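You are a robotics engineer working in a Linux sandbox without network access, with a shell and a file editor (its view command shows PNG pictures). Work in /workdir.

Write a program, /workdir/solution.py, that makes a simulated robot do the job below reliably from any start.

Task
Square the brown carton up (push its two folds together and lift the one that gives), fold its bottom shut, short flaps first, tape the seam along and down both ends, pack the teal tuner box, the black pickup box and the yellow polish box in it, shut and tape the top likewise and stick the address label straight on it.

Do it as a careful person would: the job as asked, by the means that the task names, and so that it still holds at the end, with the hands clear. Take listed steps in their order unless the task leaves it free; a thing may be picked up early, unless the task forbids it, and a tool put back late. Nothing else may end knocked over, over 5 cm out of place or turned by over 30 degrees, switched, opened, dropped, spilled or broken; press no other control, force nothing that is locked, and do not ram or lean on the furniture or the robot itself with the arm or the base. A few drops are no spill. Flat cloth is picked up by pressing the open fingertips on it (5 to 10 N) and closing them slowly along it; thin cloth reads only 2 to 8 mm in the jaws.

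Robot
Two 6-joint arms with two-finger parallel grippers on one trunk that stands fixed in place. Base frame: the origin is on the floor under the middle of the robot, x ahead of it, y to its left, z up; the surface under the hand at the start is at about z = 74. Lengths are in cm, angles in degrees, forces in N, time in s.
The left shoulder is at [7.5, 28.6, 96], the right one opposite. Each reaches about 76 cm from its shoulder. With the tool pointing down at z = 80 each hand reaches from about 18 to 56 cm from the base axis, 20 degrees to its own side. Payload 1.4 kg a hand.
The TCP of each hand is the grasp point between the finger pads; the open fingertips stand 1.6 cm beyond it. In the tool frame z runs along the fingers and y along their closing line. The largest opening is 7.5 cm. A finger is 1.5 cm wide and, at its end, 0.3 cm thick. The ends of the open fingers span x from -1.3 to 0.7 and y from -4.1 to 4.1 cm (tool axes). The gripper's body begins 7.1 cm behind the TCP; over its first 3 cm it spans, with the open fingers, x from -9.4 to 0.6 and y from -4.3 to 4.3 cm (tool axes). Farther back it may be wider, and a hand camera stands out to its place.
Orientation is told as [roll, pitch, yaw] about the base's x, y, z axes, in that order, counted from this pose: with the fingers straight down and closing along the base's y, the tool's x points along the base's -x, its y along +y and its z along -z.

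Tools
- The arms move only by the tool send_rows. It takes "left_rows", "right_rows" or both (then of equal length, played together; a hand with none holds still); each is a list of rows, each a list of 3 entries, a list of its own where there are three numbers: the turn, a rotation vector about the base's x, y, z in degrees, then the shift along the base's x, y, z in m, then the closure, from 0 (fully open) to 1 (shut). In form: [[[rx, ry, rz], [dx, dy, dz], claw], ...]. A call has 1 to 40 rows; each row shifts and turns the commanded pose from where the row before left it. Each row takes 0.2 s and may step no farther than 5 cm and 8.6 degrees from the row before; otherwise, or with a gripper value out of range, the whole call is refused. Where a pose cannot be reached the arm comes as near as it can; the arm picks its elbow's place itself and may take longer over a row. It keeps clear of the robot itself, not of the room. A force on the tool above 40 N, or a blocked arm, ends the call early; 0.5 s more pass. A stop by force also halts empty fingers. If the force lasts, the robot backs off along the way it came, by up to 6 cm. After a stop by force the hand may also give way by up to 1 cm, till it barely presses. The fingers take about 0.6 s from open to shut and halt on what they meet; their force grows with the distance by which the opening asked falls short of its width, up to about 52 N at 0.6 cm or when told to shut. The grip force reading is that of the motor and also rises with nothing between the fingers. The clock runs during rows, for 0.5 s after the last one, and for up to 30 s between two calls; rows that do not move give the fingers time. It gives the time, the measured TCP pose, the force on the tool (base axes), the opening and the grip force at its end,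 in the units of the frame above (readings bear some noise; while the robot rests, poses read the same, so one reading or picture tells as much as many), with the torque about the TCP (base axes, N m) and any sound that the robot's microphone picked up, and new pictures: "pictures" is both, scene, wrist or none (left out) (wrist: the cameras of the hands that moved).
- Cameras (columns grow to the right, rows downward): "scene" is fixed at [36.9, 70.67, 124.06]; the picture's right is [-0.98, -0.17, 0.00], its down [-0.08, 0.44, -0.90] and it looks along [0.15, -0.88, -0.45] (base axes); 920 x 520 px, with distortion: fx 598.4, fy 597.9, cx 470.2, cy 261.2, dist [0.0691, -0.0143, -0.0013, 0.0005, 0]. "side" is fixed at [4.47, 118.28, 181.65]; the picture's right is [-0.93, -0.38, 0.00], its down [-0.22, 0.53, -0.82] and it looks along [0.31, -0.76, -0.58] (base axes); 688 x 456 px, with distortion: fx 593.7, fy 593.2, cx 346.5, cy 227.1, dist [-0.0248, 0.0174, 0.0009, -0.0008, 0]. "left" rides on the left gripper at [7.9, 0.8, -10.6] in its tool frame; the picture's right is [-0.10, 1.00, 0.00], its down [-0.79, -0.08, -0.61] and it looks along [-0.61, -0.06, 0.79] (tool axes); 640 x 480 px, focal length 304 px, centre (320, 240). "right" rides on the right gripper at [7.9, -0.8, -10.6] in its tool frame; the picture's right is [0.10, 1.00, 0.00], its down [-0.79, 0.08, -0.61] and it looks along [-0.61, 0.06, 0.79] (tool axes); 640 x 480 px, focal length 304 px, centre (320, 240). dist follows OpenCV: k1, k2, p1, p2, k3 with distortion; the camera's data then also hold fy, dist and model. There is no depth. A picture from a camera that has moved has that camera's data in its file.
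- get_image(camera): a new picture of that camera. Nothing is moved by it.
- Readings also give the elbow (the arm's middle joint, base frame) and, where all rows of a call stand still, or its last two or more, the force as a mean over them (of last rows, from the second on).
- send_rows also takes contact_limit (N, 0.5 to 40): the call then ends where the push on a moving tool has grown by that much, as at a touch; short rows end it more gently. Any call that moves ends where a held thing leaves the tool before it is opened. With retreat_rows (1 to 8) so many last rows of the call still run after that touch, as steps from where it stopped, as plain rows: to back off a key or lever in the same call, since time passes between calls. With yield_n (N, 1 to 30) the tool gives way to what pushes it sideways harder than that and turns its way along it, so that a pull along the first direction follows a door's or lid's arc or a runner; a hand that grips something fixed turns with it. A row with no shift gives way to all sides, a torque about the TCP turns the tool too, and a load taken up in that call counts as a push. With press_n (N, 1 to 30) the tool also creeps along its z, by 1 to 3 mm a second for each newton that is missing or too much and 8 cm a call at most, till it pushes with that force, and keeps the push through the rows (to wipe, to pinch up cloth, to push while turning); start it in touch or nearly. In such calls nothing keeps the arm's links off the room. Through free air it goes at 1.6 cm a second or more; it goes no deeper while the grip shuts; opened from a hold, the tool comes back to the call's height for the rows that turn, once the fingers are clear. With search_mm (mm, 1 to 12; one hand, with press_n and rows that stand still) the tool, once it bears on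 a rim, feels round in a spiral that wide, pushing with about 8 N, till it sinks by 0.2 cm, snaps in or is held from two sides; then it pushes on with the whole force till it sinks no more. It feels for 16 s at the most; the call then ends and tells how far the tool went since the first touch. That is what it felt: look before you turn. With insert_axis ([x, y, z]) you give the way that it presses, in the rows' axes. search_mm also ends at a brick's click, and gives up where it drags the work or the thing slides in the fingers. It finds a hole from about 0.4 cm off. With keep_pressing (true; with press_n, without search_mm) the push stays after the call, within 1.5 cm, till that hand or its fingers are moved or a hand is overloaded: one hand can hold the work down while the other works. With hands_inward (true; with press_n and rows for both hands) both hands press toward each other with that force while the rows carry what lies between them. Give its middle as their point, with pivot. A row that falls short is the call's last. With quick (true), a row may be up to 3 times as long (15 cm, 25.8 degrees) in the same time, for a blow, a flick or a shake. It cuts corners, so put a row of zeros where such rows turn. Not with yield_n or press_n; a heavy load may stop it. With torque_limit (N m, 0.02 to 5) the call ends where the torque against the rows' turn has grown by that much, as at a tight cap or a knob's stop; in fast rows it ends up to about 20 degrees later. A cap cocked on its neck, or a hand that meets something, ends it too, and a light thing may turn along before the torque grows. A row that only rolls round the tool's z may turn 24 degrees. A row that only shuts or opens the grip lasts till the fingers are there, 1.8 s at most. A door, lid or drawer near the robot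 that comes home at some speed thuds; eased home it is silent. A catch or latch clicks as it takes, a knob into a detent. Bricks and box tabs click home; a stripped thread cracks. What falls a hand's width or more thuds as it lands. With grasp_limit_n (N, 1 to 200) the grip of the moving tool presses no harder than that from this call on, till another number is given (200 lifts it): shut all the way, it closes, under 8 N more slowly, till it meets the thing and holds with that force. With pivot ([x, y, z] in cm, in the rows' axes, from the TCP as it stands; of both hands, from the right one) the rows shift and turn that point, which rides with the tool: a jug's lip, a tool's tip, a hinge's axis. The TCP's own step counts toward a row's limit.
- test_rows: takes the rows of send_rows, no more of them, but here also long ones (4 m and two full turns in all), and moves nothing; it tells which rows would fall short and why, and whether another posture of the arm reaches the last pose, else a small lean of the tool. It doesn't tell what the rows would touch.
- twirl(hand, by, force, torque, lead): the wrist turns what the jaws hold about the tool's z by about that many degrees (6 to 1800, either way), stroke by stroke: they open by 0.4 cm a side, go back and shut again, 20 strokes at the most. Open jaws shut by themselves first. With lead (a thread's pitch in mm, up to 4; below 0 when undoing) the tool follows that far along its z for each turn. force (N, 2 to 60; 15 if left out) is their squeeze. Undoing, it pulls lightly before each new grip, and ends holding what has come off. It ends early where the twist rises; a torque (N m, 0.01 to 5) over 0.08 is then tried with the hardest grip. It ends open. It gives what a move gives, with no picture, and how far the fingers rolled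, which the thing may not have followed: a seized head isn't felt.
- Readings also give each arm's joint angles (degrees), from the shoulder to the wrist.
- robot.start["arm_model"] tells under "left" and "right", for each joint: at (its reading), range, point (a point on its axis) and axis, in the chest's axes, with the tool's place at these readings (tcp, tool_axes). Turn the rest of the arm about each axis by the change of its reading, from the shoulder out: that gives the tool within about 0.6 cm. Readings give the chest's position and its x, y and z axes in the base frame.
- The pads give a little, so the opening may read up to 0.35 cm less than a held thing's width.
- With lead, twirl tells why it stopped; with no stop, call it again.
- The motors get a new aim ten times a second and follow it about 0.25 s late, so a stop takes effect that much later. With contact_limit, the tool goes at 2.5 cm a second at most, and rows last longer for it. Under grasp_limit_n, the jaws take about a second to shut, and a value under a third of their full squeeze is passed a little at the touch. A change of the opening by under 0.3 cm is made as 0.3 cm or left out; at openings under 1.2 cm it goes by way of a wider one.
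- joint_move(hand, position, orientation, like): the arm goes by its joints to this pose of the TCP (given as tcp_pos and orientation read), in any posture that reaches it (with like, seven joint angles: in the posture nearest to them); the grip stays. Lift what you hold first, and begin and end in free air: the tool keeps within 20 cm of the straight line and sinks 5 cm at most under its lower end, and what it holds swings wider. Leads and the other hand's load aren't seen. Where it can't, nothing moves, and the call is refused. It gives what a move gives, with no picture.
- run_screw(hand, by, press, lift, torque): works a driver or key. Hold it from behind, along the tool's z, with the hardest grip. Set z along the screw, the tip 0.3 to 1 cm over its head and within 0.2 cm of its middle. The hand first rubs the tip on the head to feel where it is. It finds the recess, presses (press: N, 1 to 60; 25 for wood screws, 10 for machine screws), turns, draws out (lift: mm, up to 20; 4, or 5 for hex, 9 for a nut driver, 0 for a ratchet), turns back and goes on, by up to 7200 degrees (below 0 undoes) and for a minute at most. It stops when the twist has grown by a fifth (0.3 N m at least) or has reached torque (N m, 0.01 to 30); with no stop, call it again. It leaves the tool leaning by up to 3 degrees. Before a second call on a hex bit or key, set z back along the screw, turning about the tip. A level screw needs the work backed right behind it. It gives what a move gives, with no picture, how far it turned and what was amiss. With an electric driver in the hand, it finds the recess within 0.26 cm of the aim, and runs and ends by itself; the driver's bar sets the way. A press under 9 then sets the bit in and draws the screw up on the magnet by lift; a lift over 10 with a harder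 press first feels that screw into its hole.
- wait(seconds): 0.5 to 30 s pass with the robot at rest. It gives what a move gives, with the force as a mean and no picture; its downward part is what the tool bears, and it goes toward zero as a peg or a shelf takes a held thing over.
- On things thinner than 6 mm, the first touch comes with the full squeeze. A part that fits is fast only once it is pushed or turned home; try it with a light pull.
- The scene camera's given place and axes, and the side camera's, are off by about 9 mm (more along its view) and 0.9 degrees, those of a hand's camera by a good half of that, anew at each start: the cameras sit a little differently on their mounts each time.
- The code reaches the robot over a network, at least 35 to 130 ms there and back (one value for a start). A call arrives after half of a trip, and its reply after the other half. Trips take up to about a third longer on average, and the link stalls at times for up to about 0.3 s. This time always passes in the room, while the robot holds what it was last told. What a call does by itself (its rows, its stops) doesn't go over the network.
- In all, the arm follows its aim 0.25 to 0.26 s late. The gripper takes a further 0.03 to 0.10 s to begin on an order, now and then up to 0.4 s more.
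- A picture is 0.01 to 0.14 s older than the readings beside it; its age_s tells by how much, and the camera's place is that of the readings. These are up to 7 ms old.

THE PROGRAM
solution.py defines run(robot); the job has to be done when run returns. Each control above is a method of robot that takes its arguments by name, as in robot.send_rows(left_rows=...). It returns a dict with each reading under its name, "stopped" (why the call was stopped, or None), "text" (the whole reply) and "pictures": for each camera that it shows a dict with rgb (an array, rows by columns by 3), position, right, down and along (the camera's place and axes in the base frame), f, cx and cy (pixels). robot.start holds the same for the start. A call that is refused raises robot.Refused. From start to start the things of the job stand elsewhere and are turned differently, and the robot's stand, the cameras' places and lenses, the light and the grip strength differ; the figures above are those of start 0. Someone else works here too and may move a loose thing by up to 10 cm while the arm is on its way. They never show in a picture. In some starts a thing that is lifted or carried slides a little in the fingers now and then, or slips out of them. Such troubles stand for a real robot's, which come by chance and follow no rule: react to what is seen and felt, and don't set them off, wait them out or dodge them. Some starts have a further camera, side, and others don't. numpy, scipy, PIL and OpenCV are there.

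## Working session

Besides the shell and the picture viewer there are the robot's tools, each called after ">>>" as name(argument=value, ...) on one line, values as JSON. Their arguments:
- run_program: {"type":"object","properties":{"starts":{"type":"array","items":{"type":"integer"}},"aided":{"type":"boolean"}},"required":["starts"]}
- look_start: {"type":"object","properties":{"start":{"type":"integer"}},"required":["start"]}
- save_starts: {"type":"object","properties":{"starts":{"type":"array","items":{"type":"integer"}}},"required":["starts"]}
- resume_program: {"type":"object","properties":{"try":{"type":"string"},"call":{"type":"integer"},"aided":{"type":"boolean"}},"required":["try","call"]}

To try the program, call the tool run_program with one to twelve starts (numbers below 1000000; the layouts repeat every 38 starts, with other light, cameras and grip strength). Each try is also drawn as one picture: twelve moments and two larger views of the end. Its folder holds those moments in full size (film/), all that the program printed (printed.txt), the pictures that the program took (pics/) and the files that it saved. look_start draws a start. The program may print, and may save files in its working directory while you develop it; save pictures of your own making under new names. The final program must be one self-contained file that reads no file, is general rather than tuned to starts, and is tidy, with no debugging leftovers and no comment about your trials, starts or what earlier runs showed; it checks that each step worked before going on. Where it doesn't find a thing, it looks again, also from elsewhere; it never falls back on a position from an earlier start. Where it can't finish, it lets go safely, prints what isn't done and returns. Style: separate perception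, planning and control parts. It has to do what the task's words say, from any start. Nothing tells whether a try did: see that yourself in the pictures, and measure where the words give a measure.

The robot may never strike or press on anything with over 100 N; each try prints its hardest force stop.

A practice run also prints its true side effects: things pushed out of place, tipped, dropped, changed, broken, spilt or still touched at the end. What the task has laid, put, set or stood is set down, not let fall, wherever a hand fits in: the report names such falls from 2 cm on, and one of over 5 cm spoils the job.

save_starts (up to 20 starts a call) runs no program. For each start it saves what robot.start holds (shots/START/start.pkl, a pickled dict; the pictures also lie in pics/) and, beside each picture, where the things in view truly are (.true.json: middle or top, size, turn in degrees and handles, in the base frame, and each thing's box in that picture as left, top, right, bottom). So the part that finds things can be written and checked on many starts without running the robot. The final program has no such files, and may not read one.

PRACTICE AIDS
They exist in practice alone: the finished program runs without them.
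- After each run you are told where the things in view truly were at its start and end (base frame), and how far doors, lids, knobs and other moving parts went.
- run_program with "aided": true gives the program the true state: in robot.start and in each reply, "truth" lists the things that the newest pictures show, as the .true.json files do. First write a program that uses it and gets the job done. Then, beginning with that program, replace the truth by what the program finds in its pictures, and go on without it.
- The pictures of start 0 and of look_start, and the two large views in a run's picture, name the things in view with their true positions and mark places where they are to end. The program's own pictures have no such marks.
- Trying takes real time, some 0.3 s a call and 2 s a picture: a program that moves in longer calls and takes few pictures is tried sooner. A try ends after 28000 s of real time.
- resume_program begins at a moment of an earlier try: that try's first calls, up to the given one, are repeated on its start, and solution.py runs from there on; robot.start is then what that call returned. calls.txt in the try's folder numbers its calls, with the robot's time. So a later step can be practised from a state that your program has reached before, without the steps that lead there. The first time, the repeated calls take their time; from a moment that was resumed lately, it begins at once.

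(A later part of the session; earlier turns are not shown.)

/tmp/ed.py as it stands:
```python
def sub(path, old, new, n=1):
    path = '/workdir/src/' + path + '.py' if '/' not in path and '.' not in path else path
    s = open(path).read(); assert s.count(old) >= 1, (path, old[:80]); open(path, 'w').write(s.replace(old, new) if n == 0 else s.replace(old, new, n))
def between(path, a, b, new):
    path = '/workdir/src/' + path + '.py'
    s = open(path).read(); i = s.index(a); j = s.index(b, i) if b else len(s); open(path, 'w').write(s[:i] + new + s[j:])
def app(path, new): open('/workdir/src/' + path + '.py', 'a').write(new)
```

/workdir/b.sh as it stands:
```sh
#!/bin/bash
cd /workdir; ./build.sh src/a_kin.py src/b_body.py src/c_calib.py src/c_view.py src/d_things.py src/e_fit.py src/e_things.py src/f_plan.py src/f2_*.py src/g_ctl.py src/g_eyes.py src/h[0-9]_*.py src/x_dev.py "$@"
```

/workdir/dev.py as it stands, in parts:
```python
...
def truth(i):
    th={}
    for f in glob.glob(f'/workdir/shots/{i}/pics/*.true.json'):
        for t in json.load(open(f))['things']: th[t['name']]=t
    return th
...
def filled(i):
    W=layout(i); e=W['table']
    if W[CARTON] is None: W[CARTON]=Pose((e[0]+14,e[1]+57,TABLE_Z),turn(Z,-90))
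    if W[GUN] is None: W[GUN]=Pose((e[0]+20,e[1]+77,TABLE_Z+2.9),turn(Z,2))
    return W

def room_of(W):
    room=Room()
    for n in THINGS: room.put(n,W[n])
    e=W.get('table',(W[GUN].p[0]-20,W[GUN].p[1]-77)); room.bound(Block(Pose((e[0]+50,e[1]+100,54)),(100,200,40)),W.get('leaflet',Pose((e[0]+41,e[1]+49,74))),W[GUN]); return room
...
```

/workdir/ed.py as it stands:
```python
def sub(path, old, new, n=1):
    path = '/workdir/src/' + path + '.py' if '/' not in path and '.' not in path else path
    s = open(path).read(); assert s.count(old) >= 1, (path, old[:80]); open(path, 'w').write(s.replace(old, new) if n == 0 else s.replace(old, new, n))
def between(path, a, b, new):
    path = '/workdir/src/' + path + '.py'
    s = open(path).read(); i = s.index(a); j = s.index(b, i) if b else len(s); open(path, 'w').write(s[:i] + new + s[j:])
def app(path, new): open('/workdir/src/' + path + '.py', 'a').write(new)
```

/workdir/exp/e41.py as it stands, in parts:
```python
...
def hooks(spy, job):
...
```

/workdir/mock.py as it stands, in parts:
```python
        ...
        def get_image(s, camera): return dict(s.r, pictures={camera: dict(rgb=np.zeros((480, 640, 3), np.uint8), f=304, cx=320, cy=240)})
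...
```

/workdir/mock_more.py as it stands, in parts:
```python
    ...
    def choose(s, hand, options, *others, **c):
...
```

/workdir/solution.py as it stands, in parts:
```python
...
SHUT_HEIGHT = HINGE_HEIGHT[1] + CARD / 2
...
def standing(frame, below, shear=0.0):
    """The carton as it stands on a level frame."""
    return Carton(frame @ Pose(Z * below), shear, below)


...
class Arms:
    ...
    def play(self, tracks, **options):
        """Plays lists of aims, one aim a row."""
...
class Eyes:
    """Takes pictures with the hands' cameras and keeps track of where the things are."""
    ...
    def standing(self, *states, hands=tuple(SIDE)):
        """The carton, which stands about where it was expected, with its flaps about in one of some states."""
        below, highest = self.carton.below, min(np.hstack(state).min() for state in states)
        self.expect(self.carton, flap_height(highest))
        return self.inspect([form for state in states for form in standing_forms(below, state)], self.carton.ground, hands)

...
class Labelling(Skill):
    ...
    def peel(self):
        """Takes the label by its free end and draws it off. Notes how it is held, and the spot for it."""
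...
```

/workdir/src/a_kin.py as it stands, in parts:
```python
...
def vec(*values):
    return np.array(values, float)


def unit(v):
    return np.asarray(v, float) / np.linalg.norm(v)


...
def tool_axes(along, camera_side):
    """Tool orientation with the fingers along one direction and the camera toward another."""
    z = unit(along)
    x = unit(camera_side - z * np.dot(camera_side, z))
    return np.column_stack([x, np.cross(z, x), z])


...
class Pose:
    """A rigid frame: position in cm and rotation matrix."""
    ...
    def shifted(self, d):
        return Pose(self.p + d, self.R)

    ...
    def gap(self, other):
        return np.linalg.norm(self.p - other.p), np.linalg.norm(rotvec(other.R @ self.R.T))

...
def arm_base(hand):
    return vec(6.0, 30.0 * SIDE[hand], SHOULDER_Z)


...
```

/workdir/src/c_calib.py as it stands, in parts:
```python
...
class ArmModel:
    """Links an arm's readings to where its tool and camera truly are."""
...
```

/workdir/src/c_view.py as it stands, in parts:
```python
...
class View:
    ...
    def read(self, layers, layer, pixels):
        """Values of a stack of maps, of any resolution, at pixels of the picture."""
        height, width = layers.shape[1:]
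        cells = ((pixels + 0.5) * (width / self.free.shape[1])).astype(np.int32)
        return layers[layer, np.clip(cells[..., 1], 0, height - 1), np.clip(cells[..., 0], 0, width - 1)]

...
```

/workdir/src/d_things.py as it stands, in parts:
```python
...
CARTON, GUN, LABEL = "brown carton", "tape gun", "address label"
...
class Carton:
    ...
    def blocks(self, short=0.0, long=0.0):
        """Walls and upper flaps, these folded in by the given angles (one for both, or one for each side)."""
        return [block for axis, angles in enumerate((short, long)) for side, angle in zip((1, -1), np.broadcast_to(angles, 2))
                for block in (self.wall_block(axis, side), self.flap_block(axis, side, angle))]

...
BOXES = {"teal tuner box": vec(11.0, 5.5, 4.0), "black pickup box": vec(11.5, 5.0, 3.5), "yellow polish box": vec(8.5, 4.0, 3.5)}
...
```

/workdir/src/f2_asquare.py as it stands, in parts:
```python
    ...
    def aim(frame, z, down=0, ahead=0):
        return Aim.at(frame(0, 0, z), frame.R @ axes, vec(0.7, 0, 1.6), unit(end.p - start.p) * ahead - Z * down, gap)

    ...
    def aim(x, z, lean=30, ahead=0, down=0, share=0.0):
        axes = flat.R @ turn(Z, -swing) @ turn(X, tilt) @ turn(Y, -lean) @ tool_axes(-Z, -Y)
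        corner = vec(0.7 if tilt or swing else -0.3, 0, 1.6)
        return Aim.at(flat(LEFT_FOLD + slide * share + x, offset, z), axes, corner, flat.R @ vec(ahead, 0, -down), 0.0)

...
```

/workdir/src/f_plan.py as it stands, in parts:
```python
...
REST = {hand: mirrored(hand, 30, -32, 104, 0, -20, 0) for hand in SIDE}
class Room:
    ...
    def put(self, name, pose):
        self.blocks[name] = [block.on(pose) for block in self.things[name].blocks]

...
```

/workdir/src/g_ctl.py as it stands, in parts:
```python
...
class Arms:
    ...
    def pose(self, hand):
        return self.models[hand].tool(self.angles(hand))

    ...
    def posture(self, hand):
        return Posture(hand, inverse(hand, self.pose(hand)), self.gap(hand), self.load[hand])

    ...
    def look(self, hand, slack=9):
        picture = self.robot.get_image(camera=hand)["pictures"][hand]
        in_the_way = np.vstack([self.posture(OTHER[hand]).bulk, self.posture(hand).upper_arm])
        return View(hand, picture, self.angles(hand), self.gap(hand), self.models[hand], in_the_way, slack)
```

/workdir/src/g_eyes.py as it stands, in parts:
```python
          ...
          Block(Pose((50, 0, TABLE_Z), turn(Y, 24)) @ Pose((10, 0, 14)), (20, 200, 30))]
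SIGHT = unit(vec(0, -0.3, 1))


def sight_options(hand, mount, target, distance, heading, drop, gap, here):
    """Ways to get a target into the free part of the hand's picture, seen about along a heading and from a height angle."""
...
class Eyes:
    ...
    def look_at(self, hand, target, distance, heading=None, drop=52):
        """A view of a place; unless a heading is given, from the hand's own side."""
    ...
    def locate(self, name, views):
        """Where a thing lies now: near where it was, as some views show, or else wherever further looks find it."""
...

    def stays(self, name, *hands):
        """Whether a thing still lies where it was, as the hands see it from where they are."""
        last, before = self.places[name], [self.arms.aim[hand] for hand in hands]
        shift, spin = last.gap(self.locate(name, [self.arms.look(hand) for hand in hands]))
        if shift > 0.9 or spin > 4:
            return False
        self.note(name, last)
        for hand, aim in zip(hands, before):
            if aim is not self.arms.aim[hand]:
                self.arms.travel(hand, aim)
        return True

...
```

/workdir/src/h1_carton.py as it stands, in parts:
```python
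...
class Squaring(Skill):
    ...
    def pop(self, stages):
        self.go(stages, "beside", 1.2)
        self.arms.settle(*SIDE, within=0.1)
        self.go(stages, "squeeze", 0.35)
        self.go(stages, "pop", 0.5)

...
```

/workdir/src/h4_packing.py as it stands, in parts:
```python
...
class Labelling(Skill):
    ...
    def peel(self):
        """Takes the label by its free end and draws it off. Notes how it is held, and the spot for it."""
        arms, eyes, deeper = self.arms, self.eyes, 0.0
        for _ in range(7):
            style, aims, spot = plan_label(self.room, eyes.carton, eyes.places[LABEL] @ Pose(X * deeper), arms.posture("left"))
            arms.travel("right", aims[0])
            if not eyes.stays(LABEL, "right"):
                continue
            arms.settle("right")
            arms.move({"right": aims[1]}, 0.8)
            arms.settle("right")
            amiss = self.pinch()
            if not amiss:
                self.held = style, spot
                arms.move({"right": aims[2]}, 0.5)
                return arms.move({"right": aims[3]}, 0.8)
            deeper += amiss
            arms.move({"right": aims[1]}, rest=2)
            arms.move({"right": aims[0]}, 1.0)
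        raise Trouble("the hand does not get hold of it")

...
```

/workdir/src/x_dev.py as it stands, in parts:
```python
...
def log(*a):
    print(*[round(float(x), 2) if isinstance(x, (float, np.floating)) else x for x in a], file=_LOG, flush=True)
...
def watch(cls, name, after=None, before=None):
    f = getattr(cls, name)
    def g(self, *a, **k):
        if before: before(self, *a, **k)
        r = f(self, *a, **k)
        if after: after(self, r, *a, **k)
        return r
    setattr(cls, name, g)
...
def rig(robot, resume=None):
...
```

```bash
cd /workdir && cat > _p.py <<'E'
from ed import *
sub('g_eyes', '''    def stays(self, name, *hands):
        """Whether a thing still lies where it was, as the hands see it from where they are."""
        last, before = self.places[name], [self.arms.aim[hand] for hand in hands]
        shift, spin = last.gap(self.locate(name, [self.arms.look(hand) for hand in hands]))
        if shift > 0.9 or spin > 4:
            return False
''', '''    def stays(self, name, *hands, within=STAYS):
        """Whether a thing still lies where it was, within some cm and degrees, as the hands see it from where they are."""
        last, before = self.places[name], [self.arms.aim[hand] for hand in hands]
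        if np.greater(last.gap(self.locate(name, [self.arms.look(hand) for hand in hands])), within).any():
            return False
''')
sub('g_eyes', 'SIGHT = unit(vec(0, -0.3, 1))\n', 'SIGHT = unit(vec(0, -0.3, 1))\nSTAYS, STAYS_ROUGHLY = (0.9, 4), (3.0, 10)\n')
sub('h4_packing', '''        """Takes the label by its free end and draws it off. Notes how it is held, and the spot for it."""
        arms, eyes, deeper = self.arms, self.eyes, 0.0
''', '''        """Takes the label by its free end and draws it off. Notes how it is held, and the spot for it.
        The hand sees it almost edge on, which tells its distance poorly; so a doubt is settled from above."""
        arms, eyes, deeper, within = self.arms, self.eyes, 0.0, STAYS
''')
sub('h4_packing', '''            if not eyes.stays(LABEL, "right"):
                continue
''', '''            if not eyes.stays(LABEL, "right", within=within):
                eyes.locate(LABEL, [eyes.look_at("right", eyes.places[LABEL].p, 28, drop=60)])
                deeper, within = 0.0, STAYS_ROUGHLY
                continue
''')
E
python3 _p.py; cat mock_more.py; cp mock_more.py /tmp/mock_more.bak
cat > exp/lab.py <<'E'
# look pose over the label on every layout
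import sys, numpy as np
D = {}; exec(open('/workdir/dev.py').read(), D)
print([k for k in D if not k.startswith('__')][-30:])
E
python3 exp/lab.py; sed -n 1,60p exp/sq2.py | cut -c1-200
```

```text
Taping.holds = lambda s: s.arms.gap("left") < 1
_gap = Arms.gap
Arms.gap = lambda s, h: max(_gap(s, h), 0.26)
Packing.holds = lambda s, n: True
if os.environ.get("WHY"):
    _D = {}; exec(open('/workdir/dev.py').read(), _D)
    _choose = Room.choose
    def choose(s, hand, options, *others, **c):
        options = list(options)
        try: return _choose(s, hand, options, *others, **c)
        except Trouble:
            e, aims = s.rank(hand, options, *others, **{**c, 'least': -100})
            aims = sum(aims.values(), []) if isinstance(aims, dict) else aims
            print("\n  no room", hand, round(e, 1), traceback.extract_stack()[-2].name)
            for k, a in enumerate(aims):
                o = others[0] if others else None
                o = o[k] if isinstance(o, list) else o
                w = _D['why'](s, hand, a, o, others[1] if len(others) > 1 else None, c['touched'][k] if c.get('touched') else (), c.get('ignore', ()), c.get('least', 0.8) + 0.01)
                if w: print("    ", k, a.place.round(1), w)
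            raise
    Room.choose = choose
Labelling.holds = lambda s: True
Labelling.pinch = lambda s: 0.0
['sight_options', 'Eyes', 'load', 'campose', 'proj', 'truth', 'draw', 'save', 'grid', 'CAL35', 'replies', 'projd', 'why', 'true_carton', 'tool_of', 'STARTS69', 'survey', 'calibrated', 'overlay', 'ortho', 'gridl', 'layout', 'filled', 'room_of', 'FULL', 'state', 'tools', 'shots', 'view_of', 'true_gun']
exec(open('/workdir/exp/sq1.py').read().split("if __name__")[0])
src=open('/workdir/src/f2_asquare.py').read()
src=src[src.index('def plan_squaring'):].replace('    if best < -1.2:','    return best, plan\n    if best < -1.2:')
exec(src)
for i in [int(a) for a in sys.argv[1:]]:
    W=filled(i)
    if any(W[n] is None for n in THINGS): print(i,'missing',[n for n in THINGS if W[n] is None]); W={k:(v if v is not None else Pose((60,-60,75.7))) for k,v in W.items()}
    room=room_of(W); f=W[CARTON]; t=time.time()
    best,plan=plan_squaring(room,f,FOLD_HEIGHT,True); flat=plan[1]; out=f'{i:2d} {f.p[:2]} {f.yaw:.0f} best {best:.1f}'
    for k in range(3):
        if f.gap(flat)[0]<=0.5: break
        out+=f' -> drag {flat.p[:2]} {flat.yaw:.0f}'
        try: plan_drag(room,f,flat)
        except Trouble: out+=' NO DRAG'
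        f=flat; room.put(CARTON,f); best,plan=plan_squaring(room,f,FOLD_HEIGHT,True); flat=plan[1]; out+=f' best {best:.1f}'
    print(out, f'slide {np.linalg.norm(plan[2].p-flat.p)-OVERRUN:.0f} {time.time()-t:.1f}s', flush=True)
```

```bash
cd /workdir && cat > exp/lab.py <<'E'
exec(open('/workdir/exp/sq1.py').read().split("if __name__")[0])
rng=np.random.default_rng(1); m=ArmModel("right").mount
for i in range(38):
    W=filled(i)
    if W[LABEL] is None: print(i,'none'); continue
    W={k:(v if v is not None else Pose((60,-60,75.7))) for k,v in W.items()}
    room=room_of(W); [room.blocks.pop(n,None) for n in list(BOXES)+[CARTON]]
    out=f'{i:2d} {W[LABEL].p[:2]}'
    for d in ((0,0),(6,0),(0,-8),(-6,6)):
        L=W[LABEL].shifted(vec(*d,0)); room.put(LABEL,L); t=L.p
        heading=Pose(R=tool_axes(Z,t-arm_base("right"))).yaw
        opts=sorted(sight_options("right",m,t,28,heading,60,2.4,Pose((55,-30,84),L.R@tool_axes(X,Y))),key=lambda o:o[0])
        try:
            a=room.choose("right",opts,REST["left"].posture("left"),None,least=2.0,enough=2.6)[0]
            c=a.pose@m; v=t-c.p; out+=f' | d{np.linalg.norm(v):.0f} drop{math.degrees(math.asin(-unit(v)[2])):.0f}'
        except Trouble: out+=' | NONE'
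    print(out,flush=True)
E
OMP_NUM_THREADS=1 python3 exp/lab.py 2>&1 | tail -40
```

```text
 0 [ 72.7 -29.9] | d28 drop60 | d28 drop48 | d28 drop48 | d28 drop60
 1 [ 54.8 -39.2] | d28 drop60 | d28 drop60 | d28 drop60 | d28 drop60
 2 [ 69.5 -28.2] | d28 drop60 | d28 drop60 | d28 drop60 | d28 drop60
 3 [ 59.9 -34.5] | d28 drop60 | d28 drop60 | d28 drop60 | d28 drop60
 4 [ 63.6 -35.1] | d28 drop60 | d28 drop60 | d28 drop60 | d28 drop60
 5 [ 61.2 -36.8] | d28 drop60 | d28 drop60 | d28 drop60 | d28 drop60
 6 [ 69.1 -29.3] | d28 drop60 | d28 drop60 | d28 drop60 | d28 drop60
 7 [ 63.5 -38. ] | d28 drop60 | d28 drop60 | d28 drop60 | d28 drop60
 8 [ 58.9 -41.1] | d28 drop60 | d28 drop60 | d28 drop60 | d28 drop60
 9 [ 60.6 -37.1] | d28 drop60 | d28 drop60 | d28 drop60 | d28 drop60
10 [ 63.8 -33.3] | d28 drop60 | d28 drop60 | d28 drop60 | d28 drop60
11 [ 65.9 -29.4] | d28 drop60 | d28 drop60 | d28 drop60 | d28 drop60
12 [ 69.9 -43.3] | d28 drop60 | d28 drop48 | d28 drop48 | d28 drop60
13 [ 63.8 -28.3] | d28 drop60 | d28 drop60 | d28 drop60 | d28 drop60
14 [ 63.3 -31.3] | d28 drop60 | d28 drop48 | d28 drop60 | d28 drop60
15 [ 63.5 -28. ] | d28 drop60 | d28 drop60 | d28 drop60 | d28 drop60
16 [ 60.5 -32.8] | d28 drop60 | d28 drop60 | d28 drop60 | d28 drop60
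17 [ 62.6 -31.7] | d28 drop60 | d28 drop60 | d28 drop60 | d28 drop60
18 [ 63.6 -29.9] | d28 drop60 | d28 drop60 | d28 drop60 | d28 drop60
19 [ 67.5 -28.7] | d28 drop60 | d28 drop60 | d28 drop60 | d28 drop60
20 [ 65.4 -28.4] | d28 drop60 | d28 drop60 | d28 drop60 | d28 drop60
21 [ 56.3 -40.8] | d28 drop60 | d28 drop60 | d28 drop60 | d28 drop60
22 [ 63.5 -28. ] | d28 drop60 | d28 drop60 | d28 drop60 | d28 drop60
23 [ 66.4 -29.5] | d28 drop60 | d28 drop60 | d28 drop60 | d28 drop60
24 [ 58.  -34.3] | d28 drop60 | d28 drop60 | d28 drop60 | d28 drop60
25 [ 58.5 -28. ] | d28 drop60 | d28 drop60 | d28 drop60 | d28 drop60
26 [ 58.4 -30.9] | d28 drop60 | d28 drop60 | d28 drop60 | d28 drop60
27 [ 64.3 -33.8] | d28 drop60 | d28 drop60 | d28 drop60 | d28 drop60
28 [ 55.2 -32.7] | d28 drop60 | d28 drop60 | d28 drop60 | d28 drop60
29 [ 67.8 -37.8] | d28 drop60 | d28 drop48 | d28 drop48 | d28 drop60
30 [ 66.6 -31.5] | d28 drop60 | d28 drop48 | d28 drop60 | d28 drop60
31 [ 69.9 -37.1] | d28 drop60 | d28 drop48 | d28 drop60 | d28 drop60
32 [ 64.6 -32.4] | d28 drop60 | d28 drop48 | d28 drop60 | d28 drop60
33 [ 60.7 -31.9] | d28 drop60 | d28 drop60 | d28 drop60 | d28 drop60
34 [ 53.8 -33. ] | d28 drop60 | d28 drop60 | d28 drop60 | d28 drop60
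35 [ 63.5 -33. ] | d28 drop60 | d28 drop60 | d28 drop60 | d28 drop60
36 [ 62.9 -29.1] | d28 drop60 | d28 drop60 | d28 drop60 | d28 drop60
37 [ 69.8 -29.6] | d28 drop60 | d28 drop48 | d28 drop60 | d28 drop60
```

```bash
cd /workdir && sed -n 1,60p src/h9_job.py; grep -n "class Carton" -A14 src/d_things.py; grep -n "^SHUT\b\|^SHUT =\|^UPRIGHT\|SHUT, \|SHUT =" src/*.py | head; grep -n "def plan_work_place" -A16 src/*.py | cut -c1-200
```

```text
# ---------------------------------------------------------------- the job

class Job:
    def __init__(self, robot):
        self.eyes = Eyes(Arms(robot, Room()))
        self.arms, self.room = self.eyes.arms, self.eyes.room
        self.squaring, self.carrying, self.folding = Squaring(self.eyes), Carrying(self.eyes), Folding(self.eyes)
        self.taping, self.packing, self.labelling = Taping(self.eyes), Packing(self.eyes), Labelling(self.eyes)
        self.bench = self.gun_home = self.taped = None

    def do(self, step, tries=4):
        """Does a step; after a mishap the hands let go, and it is begun again from what is seen then."""
        for attempt in range(tries):
            try:
                return step(again=attempt > 0)
            except Exception as trouble:
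                self.let_go()
                if attempt == tries - 1:
                    raise
                print(f"Beginning a step again: {trouble}.")

    def let_go(self):
        """Takes the hands clear of the work, and sets down what they carry. Flaps that they held may spring up."""
        arms = self.arms
        self.packing.back_out()
        for hand in SIDE:
            arms.come_off(hand)
        if self.eyes.carton and CARTON not in self.eyes.places:
            self.eyes.expect(self.eyes.carton)
        for hand in ("right", "left") * 2:
            try:
                if hand == "left" and arms.load[hand] is not None:
                    self.taping.lay_down()
                arms.rest(hand)
            except Trouble:
                arms.come_off(hand)

    def look_round(self, again):
        self.eyes.survey()
        self.bench, self.gun_home = plan_work_place(self.room, self.eyes.table, OPEN_HEIGHT), self.eyes.places[GUN]

    def square_up(self, again):
        self.squaring.true_up(self.squaring.square() if CARTON in self.eyes.places else self.eyes.frame)

    def stand_up(self, again):
        eyes = self.eyes
        if again:
            eyes.inspect(standing_forms(OPEN_HEIGHT, UPRIGHT) + LYING_FORMS, eyes.frame.toward(self.bench, 0.5))
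        if not eyes.carton.stands:
            self.carrying.stand_up(self.bench)
        self.carrying.shift(self.bench)

    def fold(self, again):
        if again:
            self.eyes.standing(*FLAP_STATES)
            if self.eyes.flaps[1].max() < BENT:
                self.carrying.shift(self.bench)
        self.folding.fold()
18:class Carton:
19-    """The opened carton. Its frame lies in the middle of the walls, x along the seam and z toward the upper end.
20-    With shear, the long wall on the side of y is ahead of the other."""
21-
22-    def __init__(self, pose, shear=0.0, below=OPEN_HEIGHT):
23-        self.pose, self.shear, self.below = pose, shear, below
24-
25-    @property
26-    def ground(self):
27-        return self.pose @ Pose(-Z * self.below)
28-
29-    @property
30-    def stands(self):
31-        return self.pose.R[2, 2] > 0.7
32-
src/d_things.py:12:UPRIGHT, SHORT_BENT, FAR_BENT, HALF_SHUT, SHUT = FLAP_STATES = (0, 0), (48, 0), (85, (0, 40)), (85, (48, 39)), (90, 90)
src/d_things.py:13:ONE_SHUT, SHORT_SHUT = ((37, 92), 0), (90, 0)
src/g_eyes.py:159:        carton = self.standing(SHUT, HALF_SHUT)
src/h2_folding.py:18:        self.eyes.standing(HALF_SHUT, FAR_BENT, SHORT_BENT)
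src/h2_folding.py:38:        carton = self.eyes.standing(ONE_SHUT, hands=["left"])
src/h2_folding.py:46:        self.eyes.standing(SHORT_SHUT, hands=["right"])
src/h2_folding.py:93:        shift, spin = before.gap(self.eyes.standing(SHUT, hands=["left"]).pose)
src/h9_job.py:66:            self.eyes.standing(HALF_SHUT, SHUT)
src/h9_job.py:67:            self.carrying.lift_to(self.bench, HALF_SHUT, SHUT)
src/f2_gun.py:155:def plan_work_place(room, table, below):
src/f2_gun.py-156-    """The level frame at which a carton of some height is folded and taped: well on the table, with room to take the gun,
src/f2_gun.py-157-    for its strokes and for the hand that holds the flaps."""
src/f2_gun.py-158-    def worth(frame):
src/f2_gun.py-159-        carton, folded = standing(frame, below), standing(frame @ FOLDING_DRIFT, below)
src/f2_gun.py-160-        then, aims = room.having(CARTON, [carton.hull(SHUT_HEIGHT)]), sum(taping_strokes(carton).values(), [])
src/f2_gun.py-161-        return min(min(room.clearance(aim.posture("left", gun_load(TAPING_GRASP)), ignore=(GUN, CARTON, "table")) for aim in aims),
src/f2_gun.py-162-                   room.space(outline(carton.hull()), [CARTON]) / 2 + 0.5, -table.distances(frame.p - Z * 19) - 8.5,
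src/f2_gun.py-163-                   max(park_worth(then, table, gun) for gun in PARKS) + 0.5, rank_hold(room, folded, 48)[0] + 0.7, 2.0)
src/f2_gun.py-164-
src/f2_gun.py-165-    return max((Pose((x, y, TABLE_Z), turn(Z, heading)) for x, y, heading in WORK_PLACES), key=worth)
```

```bash
cd /workdir && cat > exp/e50.py <<'E'
def run(robot):
    spy, job = rig(robot); hooks(spy, job)
    play(spy, job, "look_round")
    eyes, arms = job.eyes, job.arms
    eyes.carton = standing(job.bench, SHUT_HEIGHT)
    real, count = Eyes.stays, []
    def forced(self, name, *hands, **k):
        r = real(self, name, *hands, **k); count.append(r); log("   stays", r, k)
        return r and len(count) > 1
    Eyes.stays = forced
    watch(Labelling, "pinch", lambda s, r: log("   pinch", r, s.arms.gap("right")))
    log("== label")
    try:
        job.labelling.peel()
    except Trouble as e:
        log("!! TROUBLE", e); print("trouble", e)
    arms.look("right"); spy.get_image(camera="scene")
    print("checks", count, "label z", spy.truth["address label"]["centre"][2])
E
./b.sh exp/e41.py exp/e50.py && python3 -c "import ast;ast.parse(open('solution.py').read())" && tail -5 solution.py
```

```text
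        job.labelling.peel()
    except Trouble as e:
        log("!! TROUBLE", e); print("trouble", e)
    arms.look("right"); spy.get_image(camera="scene")
    print("checks", count, "label z", spy.truth["address label"]["centre"][2])
```

>>> run_program(starts=[227,76,78,101,88,69], aided=true)

```text
start 227: the program ran to its end; ended at 96 s after 66 calls; force stops 0; side effects: post label is still touched; picture: runs/108_start227/film.png
truly, at the start (base frame, cm): brown carton middle [54.2, 9.7, 74.2], turned -106.0 degrees; teal tuner box middle [55.5, -23.2, 76.0], turned -33.0 degrees; brown carton inside top [50.0, 10.9, 82.3], turned -106.0 degrees; black pickup box middle [39.7, -23.9, 75.7], turned -97.0 degrees; yellow polish box middle [50.5, -35.3, 75.7], turned 58.0 degrees; address label middle [69.8, -29.6, 81.5], turned -82.0 degrees; brown carton right bottom flap middle [40.7, -6.2, 74.5], turned to -0.0 degrees (shut 90.0, open 0.0); brown carton back bottom flap middle [41.2, -3.2, 75.1], turned to 0.0 degrees (shut 90.0, open 0.0); brown carton right wall middle [49.1, -8.6, 74.5], turned to 2.0 degrees (shut 90.0, open 0.0); brown carton back wall middle [50.0, -5.7, 75.1], turned to 178.0 degrees (shut 90.0, open 0.0); brown carton front bottom flap middle [45.5, 12.2, 74.2], turned to 0.0 degrees (shut 90.0, open 0.0); brown carton left bottom flap middle [46.6, 15.0, 74.8], turned to 0.0 degrees (shut 90.0, open 0.0); brown carton back top flap middle [58.8, -8.1, 75.1], turned to 0.0 degrees (shut 90.0, open 0.0); brown carton left wall middle [55.1, 12.6, 74.8], turned to 2.0 degrees (shut 90.0, open 0.0); brown carton front top flap middle [63.0, 7.3, 74.2], turned to 0.0 degrees (shut 90.0, open 0.0); brown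 carton left top flap middle [63.5, 10.3, 74.8], turned to 0.0 degrees (shut 90.0, open 0.0)
truly, at the end (base frame, cm): brown carton middle [54.2, 9.7, 74.2], turned -106.0 degrees; teal tuner box middle [55.5, -23.2, 76.0], turned -33.0 degrees; brown carton inside top [50.0, 10.9, 82.3], turned -106.0 degrees; black pickup box middle [39.7, -23.9, 75.7], turned -97.0 degrees; yellow polish box middle [50.5, -35.3, 75.7], turned 58.0 degrees; address label middle [63.1, -30.5, 86.6], turned -81.0 degrees; label feeder middle [72.4, -29.3, 77.7], turned -82.0 degrees; brown carton back top flap middle [58.8, -8.1, 75.1], turned to 0.0 degrees (shut 90.0, open 0.0); brown carton right wall middle [49.1, -8.6, 74.5], turned to 2.0 degrees (shut 90.0, open 0.0); brown carton back wall middle [50.0, -5.7, 75.1], turned to 178.0 degrees (shut 90.0, open 0.0); brown carton right bottom flap middle [40.7, -6.2, 74.5], turned to -0.0 degrees (shut 90.0, open 0.0); red tape gun middle [51.1, 32.0, 76.9], turned -2.0 degrees; brown carton back bottom flap middle [41.2, -3.2, 75.1], turned to 0.0 degrees (shut 90.0, open 0.0); grey bar magnet middle [42.5, 48.5, 74.4], turned -90.0 degrees; brown carton left bottom flap middle [46.6, 15.0, 74.8], turned to 0.0 degrees (shut 90.0, open 0.0); grey bar magnet middle [47.5, 48.5, 74.4], turned -90.0 degrees
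truly, parts that move: brown carton right bottom flap turns from 90 (shut) to 0 (open) degrees: -0 at the start, -0 to -0 on the way, -0 at the end; brown carton back bottom flap turns from 90 (shut) to 0 (open) degrees: 0 at the start, 0 to 0 on the way, 0 at the end; brown carton right wall turns from 90 (shut) to 0 (open) degrees: 2 at the start, 2 to 2 on the way, 2 at the end; brown carton back wall turns from 90 (shut) to 0 (open) degrees: 178 at the start, 178 to 178 on the way, 178 at the end; brown carton front bottom flap turns from 90 (shut) to 0 (open) degrees: 0 at the start, 0 to 0 on the way, 0 at the end; brown carton left bottom flap turns from 90 (shut) to 0 (open) degrees: 0 at the start, 0 to 0 on the way, 0 at the end; brown carton back top flap turns from 90 (shut) to 0 (open) degrees: 0 at the start, 0 to 0 on the way, 0 at the end; brown carton left wall turns from 90 (shut) to 0 (open) degrees: 2 at the start, 2 to 2 on the way, 2 at the end
all done
checks [True, True] label z 86.6

start 76: the program ran to its end; ended at 97 s after 66 calls; force stops 0; side effects: post label is still touched; picture: runs/108_start76/film.png
truly, at the start (base frame, cm): brown carton middle [43.0, 9.0, 74.2], turned -83.0 degrees; teal tuner box middle [52.1, -35.2, 76.0], turned -167.0 degrees; brown carton inside top [38.6, 8.5, 82.3], turned -83.0 degrees; black pickup box middle [39.8, -26.8, 75.7], turned 102.0 degrees; yellow polish box middle [53.7, -25.2, 75.7], turned -172.0 degrees; address label middle [72.7, -29.9, 81.5], turned -108.0 degrees; brown carton left bottom flap middle [33.9, 10.9, 74.8], turned to 0.0 degrees (shut 90.0, open 0.0); brown carton front bottom flap middle [33.9, 7.9, 74.2], turned to 0.0 degrees (shut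 90.0, open 0.0); brown carton left wall middle [42.6, 12.0, 74.8], turned to 2.0 degrees (shut 90.0, open 0.0); brown carton back bottom flap middle [36.0, -8.0, 75.1], turned to 0.0 degrees (shut 90.0, open 0.0); brown carton back wall middle [45.0, -6.8, 75.1], turned to 178.0 degrees (shut 90.0, open 0.0); brown carton left top flap middle [51.3, 13.1, 74.8], turned to 0.0 degrees (shut 90.0, open 0.0); brown carton front top flap middle [52.0, 10.2, 74.2], turned to 0.0 degrees (shut 90.0, open 0.0); brown carton back top flap middle [54.1, -5.7, 75.1], turned to 0.0 degrees (shut 90.0, open 0.0); red tape gun middle [54.4, 32.4, 76.9], turned -2.0 degrees
truly, at the end (base frame, cm): brown carton middle [43.0, 9.0, 74.2], turned -83.0 degrees; teal tuner box middle [52.1, -35.2, 76.0], turned -167.0 degrees; brown carton inside top [38.6, 8.5, 82.3], turned -83.0 degrees; black pickup box middle [39.8, -26.8, 75.7], turned 102.0 degrees; yellow polish box middle [53.7, -25.2, 75.7], turned -172.0 degrees; address label middle [66.2, -28.3, 86.8], turned -109.0 degrees; label feeder middle [75.2, -30.7, 77.7], turned -108.0 degrees; brown carton back top flap middle [54.1, -5.7, 75.1], turned to 0.0 degrees (shut 90.0, open 0.0); brown carton back wall middle [45.0, -6.8, 75.1], turned to 178.0 degrees (shut 90.0, open 0.0); brown carton back bottom flap middle [36.0, -8.0, 75.1], turned to 0.0 degrees (shut 90.0, open 0.0); grey bar magnet middle [42.5, 48.5, 74.4], turned -90.0 degrees; brown carton left bottom flap middle [33.9, 10.9, 74.8], turned to 0.0 degrees (shut 90.0, open 0.0); leaflet middle [84.0, 1.2, 87.3], turned -104.0 degrees; brown carton left wall middle [42.6, 12.0, 74.8], turned to 2.0 degrees (shut 90.0, open 0.0); grey bar magnet middle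 [47.5, 48.5, 74.4], turned -90.0 degrees; red tape gun middle [54.4, 32.4, 76.9], turned -2.0 degrees
truly, parts that move: brown carton left bottom flap turns from 90 (shut) to 0 (open) degrees: 0 at the start, 0 to 0 on the way, 0 at the end; brown carton front bottom flap turns from 90 (shut) to 0 (open) degrees: 0 at the start, 0 to 0 on the way, 0 at the end; brown carton left wall turns from 90 (shut) to 0 (open) degrees: 2 at the start, 2 to 2 on the way, 2 at the end; brown carton back bottom flap turns from 90 (shut) to 0 (open) degrees: 0 at the start, 0 to 0 on the way, 0 at the end; brown carton back wall turns from 90 (shut) to 0 (open) degrees: 178 at the start, 178 to 178 on the way, 178 at the end; brown carton left top flap turns from 90 (shut) to 0 (open) degrees: 0 at the start, 0 to 0 on the way, 0 at the end; brown carton front top flap turns from 90 (shut) to 0 (open) degrees: 0 at the start, 0 to 0 on the way, 0 at the end; brown carton back top flap turns from 90 (shut) to 0 (open) degrees: 0 at the start, 0 to 0 on the way, 0 at the end
all done
checks [True, True] label z 86.8

start 78: the program ran to its end; ended at 100 s after 66 calls; force stops 0; side effects: post label is still touched; picture: runs/108_start78/film.png
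truly, at the start (base frame, cm): brown carton middle [44.7, 11.1, 74.2], turned -72.0 degrees; teal tuner box middle [53.8, -23.6, 76.0], turned 1.0 degrees; brown carton inside top [40.4, 9.7, 82.3], turned -72.0 degrees; black pickup box middle [32.4, -31.9, 75.7], turned 95.0 degrees; yellow polish box middle [50.9, -33.5, 75.7], turned 101.0 degrees; address label middle [69.5, -28.2, 81.5], turned -77.0 degrees; brown carton right bottom flap middle [42.1, -9.7, 74.5], turned to -0.0 degrees (shut 90.0, open 0.0); brown carton left bottom flap middle [35.4, 11.3, 74.8], turned to 0.0 degrees (shut 90.0, open 0.0); brown carton front bottom flap middle [36.0, 8.3, 74.2], turned to 0.0 degrees (shut 90.0, open 0.0); brown carton back bottom flap middle [40.8, -6.9, 75.1], turned to 0.0 degrees (shut 90.0, open 0.0); brown carton left wall middle [43.8, 14.0, 74.8], turned to 2.0 degrees (shut 90.0, open 0.0); brown carton back wall middle [49.5, -4.2, 75.1], turned to 178.0 degrees (shut 90.0, open 0.0); brown carton left top flap middle [52.1, 16.6, 74.8], turned to 0.0 degrees (shut 90.0, open 0.0); brown carton front top flap middle [53.4, 13.8, 74.2], turned to 0.0 degrees (shut 90.0, open 0.0); brown carton back top flap middle [58.2, -1.4, 75.1], turned to 0.0 degrees (shut 90.0, open 0.0); label feeder middle [72.0, -27.6, 77.7], turned -77.0 degrees
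truly, at the end (base frame, cm): brown carton middle [44.7, 11.1, 74.2], turned -72.0 degrees; teal tuner box middle [53.8, -23.6, 76.0], turned 1.0 degrees; brown carton inside top [40.4, 9.7, 82.3], turned -72.0 degrees; black pickup box middle [32.4, -31.9, 75.7], turned 95.0 degrees; yellow polish box middle [50.9, -33.5, 75.7], turned 101.0 degrees; address label middle [63.0, -29.6, 86.8], turned -77.0 degrees; label feeder middle [72.0, -27.6, 77.7], turned -77.0 degrees; brown carton back wall middle [49.5, -4.2, 75.1], turned to 178.0 degrees (shut 90.0, open 0.0); brown carton back top flap middle [58.2, -1.4, 75.1], turned to 0.0 degrees (shut 90.0, open 0.0); brown carton back bottom flap middle [40.8, -6.9, 75.1], turned to 0.0 degrees (shut 90.0, open 0.0); grey bar magnet middle [37.5, 48.5, 74.4], turned -90.0 degrees; grey bar magnet middle [42.5, 48.5, 74.4], turned -90.0 degrees; brown carton left bottom flap middle [35.4, 11.3, 74.8], turned to 0.0 degrees (shut 90.0, open 0.0); red tape gun middle [52.5, 33.5, 76.9], turned 5.0 degrees; brown carton left wall middle [43.8, 14.0, 74.8], turned to 2.0 degrees (shut 90.0, open 0.0); wound coil middle [49.0, 48.0, 74.7], turned -90.0 degrees
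truly, parts that move: brown carton right bottom flap turns from 90 (shut) to 0 (open) degrees: -0 at the start, -0 to -0 on the way, -0 at the end; brown carton left bottom flap turns from 90 (shut) to 0 (open) degrees: 0 at the start, 0 to 0 on the way, 0 at the end; brown carton front bottom flap turns from 90 (shut) to 0 (open) degrees: 0 at the start, 0 to 0 on the way, 0 at the end; brown carton back bottom flap turns from 90 (shut) to 0 (open) degrees: 0 at the start, 0 to 0 on the way, 0 at the end; brown carton left wall turns from 90 (shut) to 0 (open) degrees: 2 at the start, 2 to 2 on the way, 2 at the end; brown carton back wall turns from 90 (shut) to 0 (open) degrees: 178 at the start, 178 to 178 on the way, 178 at the end; brown carton left top flap turns from 90 (shut) to 0 (open) degrees: 0 at the start, 0 to 0 on the way, 0 at the end; brown carton front top flap turns from 90 (shut) to 0 (open) degrees: 0 at the start, 0 to 0 on the way, 0 at the end
all done
checks [True, True] label z 86.8

start 101: the program ran to its end; ended at 103 s after 70 calls; force stops 0; side effects: post label is still touched; picture: runs/108_start101/film.png
truly, at the start (base frame, cm): brown carton middle [41.5, 10.5, 74.2], turned -90.0 degrees; teal tuner box middle [38.0, -27.0, 76.0], turned -90.0 degrees; brown carton inside top [37.0, 10.5, 82.3], turned -90.0 degrees; black pickup box middle [28.5, -35.8, 75.7], turned 125.0 degrees; yellow polish box middle [49.0, -30.5, 75.7], turned 178.0 degrees; address label middle [58.5, -28.0, 81.5], turned -90.0 degrees; brown carton front bottom flap middle [32.4, 10.5, 74.2], turned to 0.0 degrees (shut 90.0, open 0.0); brown carton left bottom flap middle [32.8, 13.5, 74.8], turned to 0.0 degrees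 (shut 90.0, open 0.0); brown carton back bottom flap middle [32.4, -5.5, 75.1], turned to 0.0 degrees (shut 90.0, open 0.0); brown carton left wall middle [41.5, 13.5, 74.8], turned to 2.0 degrees (shut 90.0, open 0.0); brown carton back wall middle [41.5, -5.5, 75.1], turned to 178.0 degrees (shut 90.0, open 0.0); brown carton left top flap middle [50.2, 13.5, 74.8], turned to 0.0 degrees (shut 90.0, open 0.0); brown carton front top flap middle [50.6, 10.5, 74.2], turned to 0.0 degrees (shut 90.0, open 0.0); brown carton back top flap middle [50.6, -5.5, 75.1], turned to 0.0 degrees (shut 90.0, open 0.0); red tape gun middle [43.9, 32.2, 76.9], turned 5.0 degrees; label feeder middle [61.1, -28.0, 77.7], turned -90.0 degrees
truly, at the end (base frame, cm): brown carton middle [41.5, 10.5, 74.2], turned -90.0 degrees; teal tuner box middle [38.0, -27.0, 76.0], turned -90.0 degrees; brown carton inside top [37.0, 10.5, 82.3], turned -90.0 degrees; black pickup box middle [28.5, -35.8, 75.7], turned 125.0 degrees; yellow polish box middle [49.0, -30.5, 75.7], turned 178.0 degrees; address label middle [51.6, -27.8, 87.0], turned -90.0 degrees; label feeder middle [61.1, -28.0, 77.7], turned -90.0 degrees; brown carton back top flap middle [50.6, -5.5, 75.1], turned to 0.0 degrees (shut 90.0, open 0.0); brown carton back wall middle [41.5, -5.5, 75.1], turned to 178.0 degrees (shut 90.0, open 0.0); brown carton back bottom flap middle [32.4, -5.5, 75.1], turned to 0.0 degrees (shut 90.0, open 0.0); red tape gun middle [43.9, 32.2, 76.9], turned 5.0 degrees; grey bar magnet middle [32.5, 48.5, 74.4], turned -90.0 degrees; grey bar magnet middle [37.5, 48.5, 74.4], turned -90.0 degrees; brown carton left bottom flap middle [32.8, 13.5, 74.8], turned to 0.0 degrees (shut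 90.0, open 0.0); wound coil middle [44.0, 48.0, 74.7], turned -90.0 degrees; brown carton left wall middle [41.5, 13.5, 74.8], turned to 2.0 degrees (shut 90.0, open 0.0)
truly, parts that move: brown carton front bottom flap turns from 90 (shut) to 0 (open) degrees: 0 at the start, 0 to 0 on the way, 0 at the end; brown carton left bottom flap turns from 90 (shut) to 0 (open) degrees: 0 at the start, 0 to 0 on the way, 0 at the end; brown carton back bottom flap turns from 90 (shut) to 0 (open) degrees: 0 at the start, 0 to 0 on the way, 0 at the end; brown carton left wall turns from 90 (shut) to 0 (open) degrees: 2 at the start, 2 to 2 on the way, 2 at the end; brown carton back wall turns from 90 (shut) to 0 (open) degrees: 178 at the start, 178 to 178 on the way, 178 at the end; brown carton left top flap turns from 90 (shut) to 0 (open) degrees: 0 at the start, 0 to 0 on the way, 0 at the end; brown carton front top flap turns from 90 (shut) to 0 (open) degrees: 0 at the start, 0 to 0 on the way, 0 at the end; brown carton back top flap turns from 90 (shut) to 0 (open) degrees: 0 at the start, 0 to 0 on the way, 0 at the end
all done
checks [False, True] label z 87.0

start 88: the program ran to its end; ended at 95 s after 67 calls; force stops 0; side effects: post label is still touched; picture: runs/108_start88/film.png
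truly, at the start (base frame, cm): brown carton middle [45.4, -0.2, 74.2], turned -87.0 degrees; teal tuner box middle [57.8, -46.6, 76.0], turned -178.0 degrees; brown carton inside top [40.9, -0.4, 82.3], turned -87.0 degrees; black pickup box middle [42.4, -40.5, 75.7], turned 118.0 degrees; yellow polish box middle [58.1, -34.6, 75.7], turned -145.0 degrees; address label middle [69.9, -43.3, 81.5], turned -78.0 degrees; brown carton left bottom flap middle [36.5, 2.4, 74.8], turned to 0.0 degrees (shut 90.0, open 0.0); brown carton front bottom flap middle [36.3, -0.6, 74.2], turned to 0.0 degrees (shut 90.0, open 0.0); brown carton back bottom flap middle [37.0, -16.6, 75.1], turned to 0.0 degrees (shut 90.0, open 0.0); brown carton left wall middle [45.2, 2.8, 74.8], turned to 2.0 degrees (shut 90.0, open 0.0); brown carton right bottom flap middle [37.5, -19.6, 74.5], turned to -0.0 degrees (shut 90.0, open 0.0); brown carton back wall middle [46.1, -16.2, 75.1], turned to 178.0 degrees (shut 90.0, open 0.0); brown carton left top flap middle [54.0, 3.2, 74.8], turned to 0.0 degrees (shut 90.0, open 0.0); brown carton front top flap middle [54.5, 0.2, 74.2], turned to 0.0 degrees (shut 90.0, open 0.0); brown carton back top flap middle [55.2, -15.7, 75.1], turned to 0.0 degrees (shut 90.0, open 0.0); red tape gun middle [52.3, 21.6, 76.9], turned 3.0 degrees
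truly, at the end (base frame, cm): brown carton middle [45.4, -0.2, 74.2], turned -87.0 degrees; teal tuner box middle [57.8, -46.6, 76.0], turned -178.0 degrees; brown carton inside top [40.9, -0.4, 82.3], turned -87.0 degrees; black pickup box middle [42.4, -40.5, 75.7], turned 118.0 degrees; yellow polish box middle [58.1, -34.6, 75.7], turned -145.0 degrees; address label middle [62.8, -44.5, 86.2], turned -76.0 degrees; label feeder middle [72.5, -42.8, 77.7], turned -78.0 degrees; grey bar magnet middle [42.5, 38.5, 74.4], turned -90.0 degrees; brown carton back top flap middle [55.2, -15.7, 75.1], turned to 0.0 degrees (shut 90.0, open 0.0); brown carton back wall middle [46.1, -16.2, 75.1], turned to 178.0 degrees (shut 90.0, open 0.0); grey bar magnet middle [47.5, 38.5, 74.4], turned -90.0 degrees; brown carton right bottom flap middle [37.5, -19.6, 74.5], turned to -0.0 degrees (shut 90.0, open 0.0); red tape gun middle [52.3, 21.6, 76.9], turned 3.0 degrees; green pickup base middle [41.3, 54.5, 76.2], turned -90.0 degrees; wound coil middle [54.0, 38.0, 74.7], turned -90.0 degrees; brown carton back bottom flap middle [37.0, -16.6, 75.1], turned to 0.0 degrees (shut 90.0, open 0.0)
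truly, parts that move: brown carton left bottom flap turns from 90 (shut) to 0 (open) degrees: 0 at the start, 0 to 0 on the way, 0 at the end; brown carton front bottom flap turns from 90 (shut) to 0 (open) degrees: 0 at the start, 0 to 0 on the way, 0 at the end; brown carton back bottom flap turns from 90 (shut) to 0 (open) degrees: 0 at the start, 0 to 0 on the way, 0 at the end; brown carton left wall turns from 90 (shut) to 0 (open) degrees: 2 at the start, 2 to 2 on the way, 2 at the end; brown carton right bottom flap turns from 90 (shut) to 0 (open) degrees: -0 at the start, -0 to -0 on the way, -0 at the end; brown carton back wall turns from 90 (shut) to 0 (open) degrees: 178 at the start, 178 to 178 on the way, 178 at the end; brown carton left top flap turns from 90 (shut) to 0 (open) degrees: 0 at the start, 0 to 0 on the way, 0 at the end; brown carton front top flap turns from 90 (shut) to 0 (open) degrees: 0 at the start, 0 to 0 on the way, 0 at the end
all done
checks [True, True] label z 86.2

start 69: the program ran to its end; ended at 101 s after 66 calls; force stops 0; side effects: post label is still touched; picture: runs/108_start69/film.png
truly, at the start (base frame, cm): brown carton middle [48.3, 5.5, 74.2], turned -74.0 degrees; teal tuner box middle [47.9, -33.7, 76.0], turned 76.0 degrees; brown carton inside top [44.0, 4.3, 82.3], turned -74.0 degrees; black pickup box middle [38.0, -33.0, 75.7], turned 69.0 degrees; yellow polish box middle [60.1, -25.7, 75.7], turned -111.0 degrees; address label middle [69.9, -37.1, 81.5], turned -99.0 degrees; brown carton left bottom flap middle [39.1, 6.0, 74.8], turned to 0.0 degrees (shut 90.0, open 0.0); brown carton front bottom flap middle [39.5, 3.0, 74.2], turned to 0.0 degrees (shut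 90.0, open 0.0); brown carton left wall middle [47.5, 8.4, 74.8], turned to 2.0 degrees (shut 90.0, open 0.0); brown carton back bottom flap middle [43.9, -12.4, 75.1], turned to 0.0 degrees (shut 90.0, open 0.0); brown carton left top flap middle [55.9, 10.8, 74.8], turned to 0.0 degrees (shut 90.0, open 0.0); brown carton back wall middle [52.7, -9.9, 75.1], turned to 178.0 degrees (shut 90.0, open 0.0); brown carton front top flap middle [57.1, 8.0, 74.2], turned to 0.0 degrees (shut 90.0, open 0.0); red tape gun middle [51.6, 29.0, 76.9], turned -2.0 degrees; brown carton back top flap middle [61.5, -7.4, 75.1], turned to 0.0 degrees (shut 90.0, open 0.0)
truly, at the end (base frame, cm): brown carton middle [48.3, 5.5, 74.2], turned -74.0 degrees; teal tuner box middle [47.9, -33.7, 76.0], turned 76.0 degrees; brown carton inside top [44.0, 4.3, 82.3], turned -74.0 degrees; black pickup box middle [38.0, -33.0, 75.7], turned 69.0 degrees; yellow polish box middle [60.1, -25.7, 75.7], turned -111.0 degrees; address label middle [63.3, -36.2, 86.8], turned -99.0 degrees; label feeder middle [72.5, -37.5, 77.7], turned -99.0 degrees; brown carton right wall middle [53.5, -12.8, 74.5], turned to 2.0 degrees (shut 90.0, open 0.0); brown carton right bottom flap middle [45.1, -15.2, 74.5], turned to -0.0 degrees (shut 90.0, open 0.0); brown carton right top flap middle [61.9, -10.4, 74.5], turned to -0.0 degrees (shut 90.0, open 0.0); brown carton back wall middle [52.7, -9.9, 75.1], turned to 178.0 degrees (shut 90.0, open 0.0); brown carton back bottom flap middle [43.9, -12.4, 75.1], turned to 0.0 degrees (shut 90.0, open 0.0); brown carton back top flap middle [61.5, -7.4, 75.1], turned to 0.0 degrees (shut 90.0, open 0.0); grey bar magnet middle [42.5, 43.5, 74.4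], turned -90.0 degrees; grey bar magnet middle [47.5, 43.5, 74.4], turned -90.0 degrees; red tape gun middle [51.6, 29.0, 76.9], turned -2.0 degrees
truly, parts that move: brown carton left bottom flap turns from 90 (shut) to 0 (open) degrees: 0 at the start, 0 to 0 on the way, 0 at the end; brown carton front bottom flap turns from 90 (shut) to 0 (open) degrees: 0 at the start, 0 to 0 on the way, 0 at the end; brown carton left wall turns from 90 (shut) to 0 (open) degrees: 2 at the start, 2 to 2 on the way, 2 at the end; brown carton back bottom flap turns from 90 (shut) to 0 (open) degrees: 0 at the start, 0 to 0 on the way, 0 at the end; brown carton left top flap turns from 90 (shut) to 0 (open) degrees: 0 at the start, 0 to 0 on the way, 0 at the end; brown carton back wall turns from 90 (shut) to 0 (open) degrees: 178 at the start, 178 to 178 on the way, 178 at the end; brown carton front top flap turns from 90 (shut) to 0 (open) degrees: 0 at the start, 0 to 0 on the way, 0 at the end; brown carton back top flap turns from 90 (shut) to 0 (open) degrees: 0 at the start, 0 to 0 on the way, 0 at the end
all done
checks [True, True] label z 86.8
```

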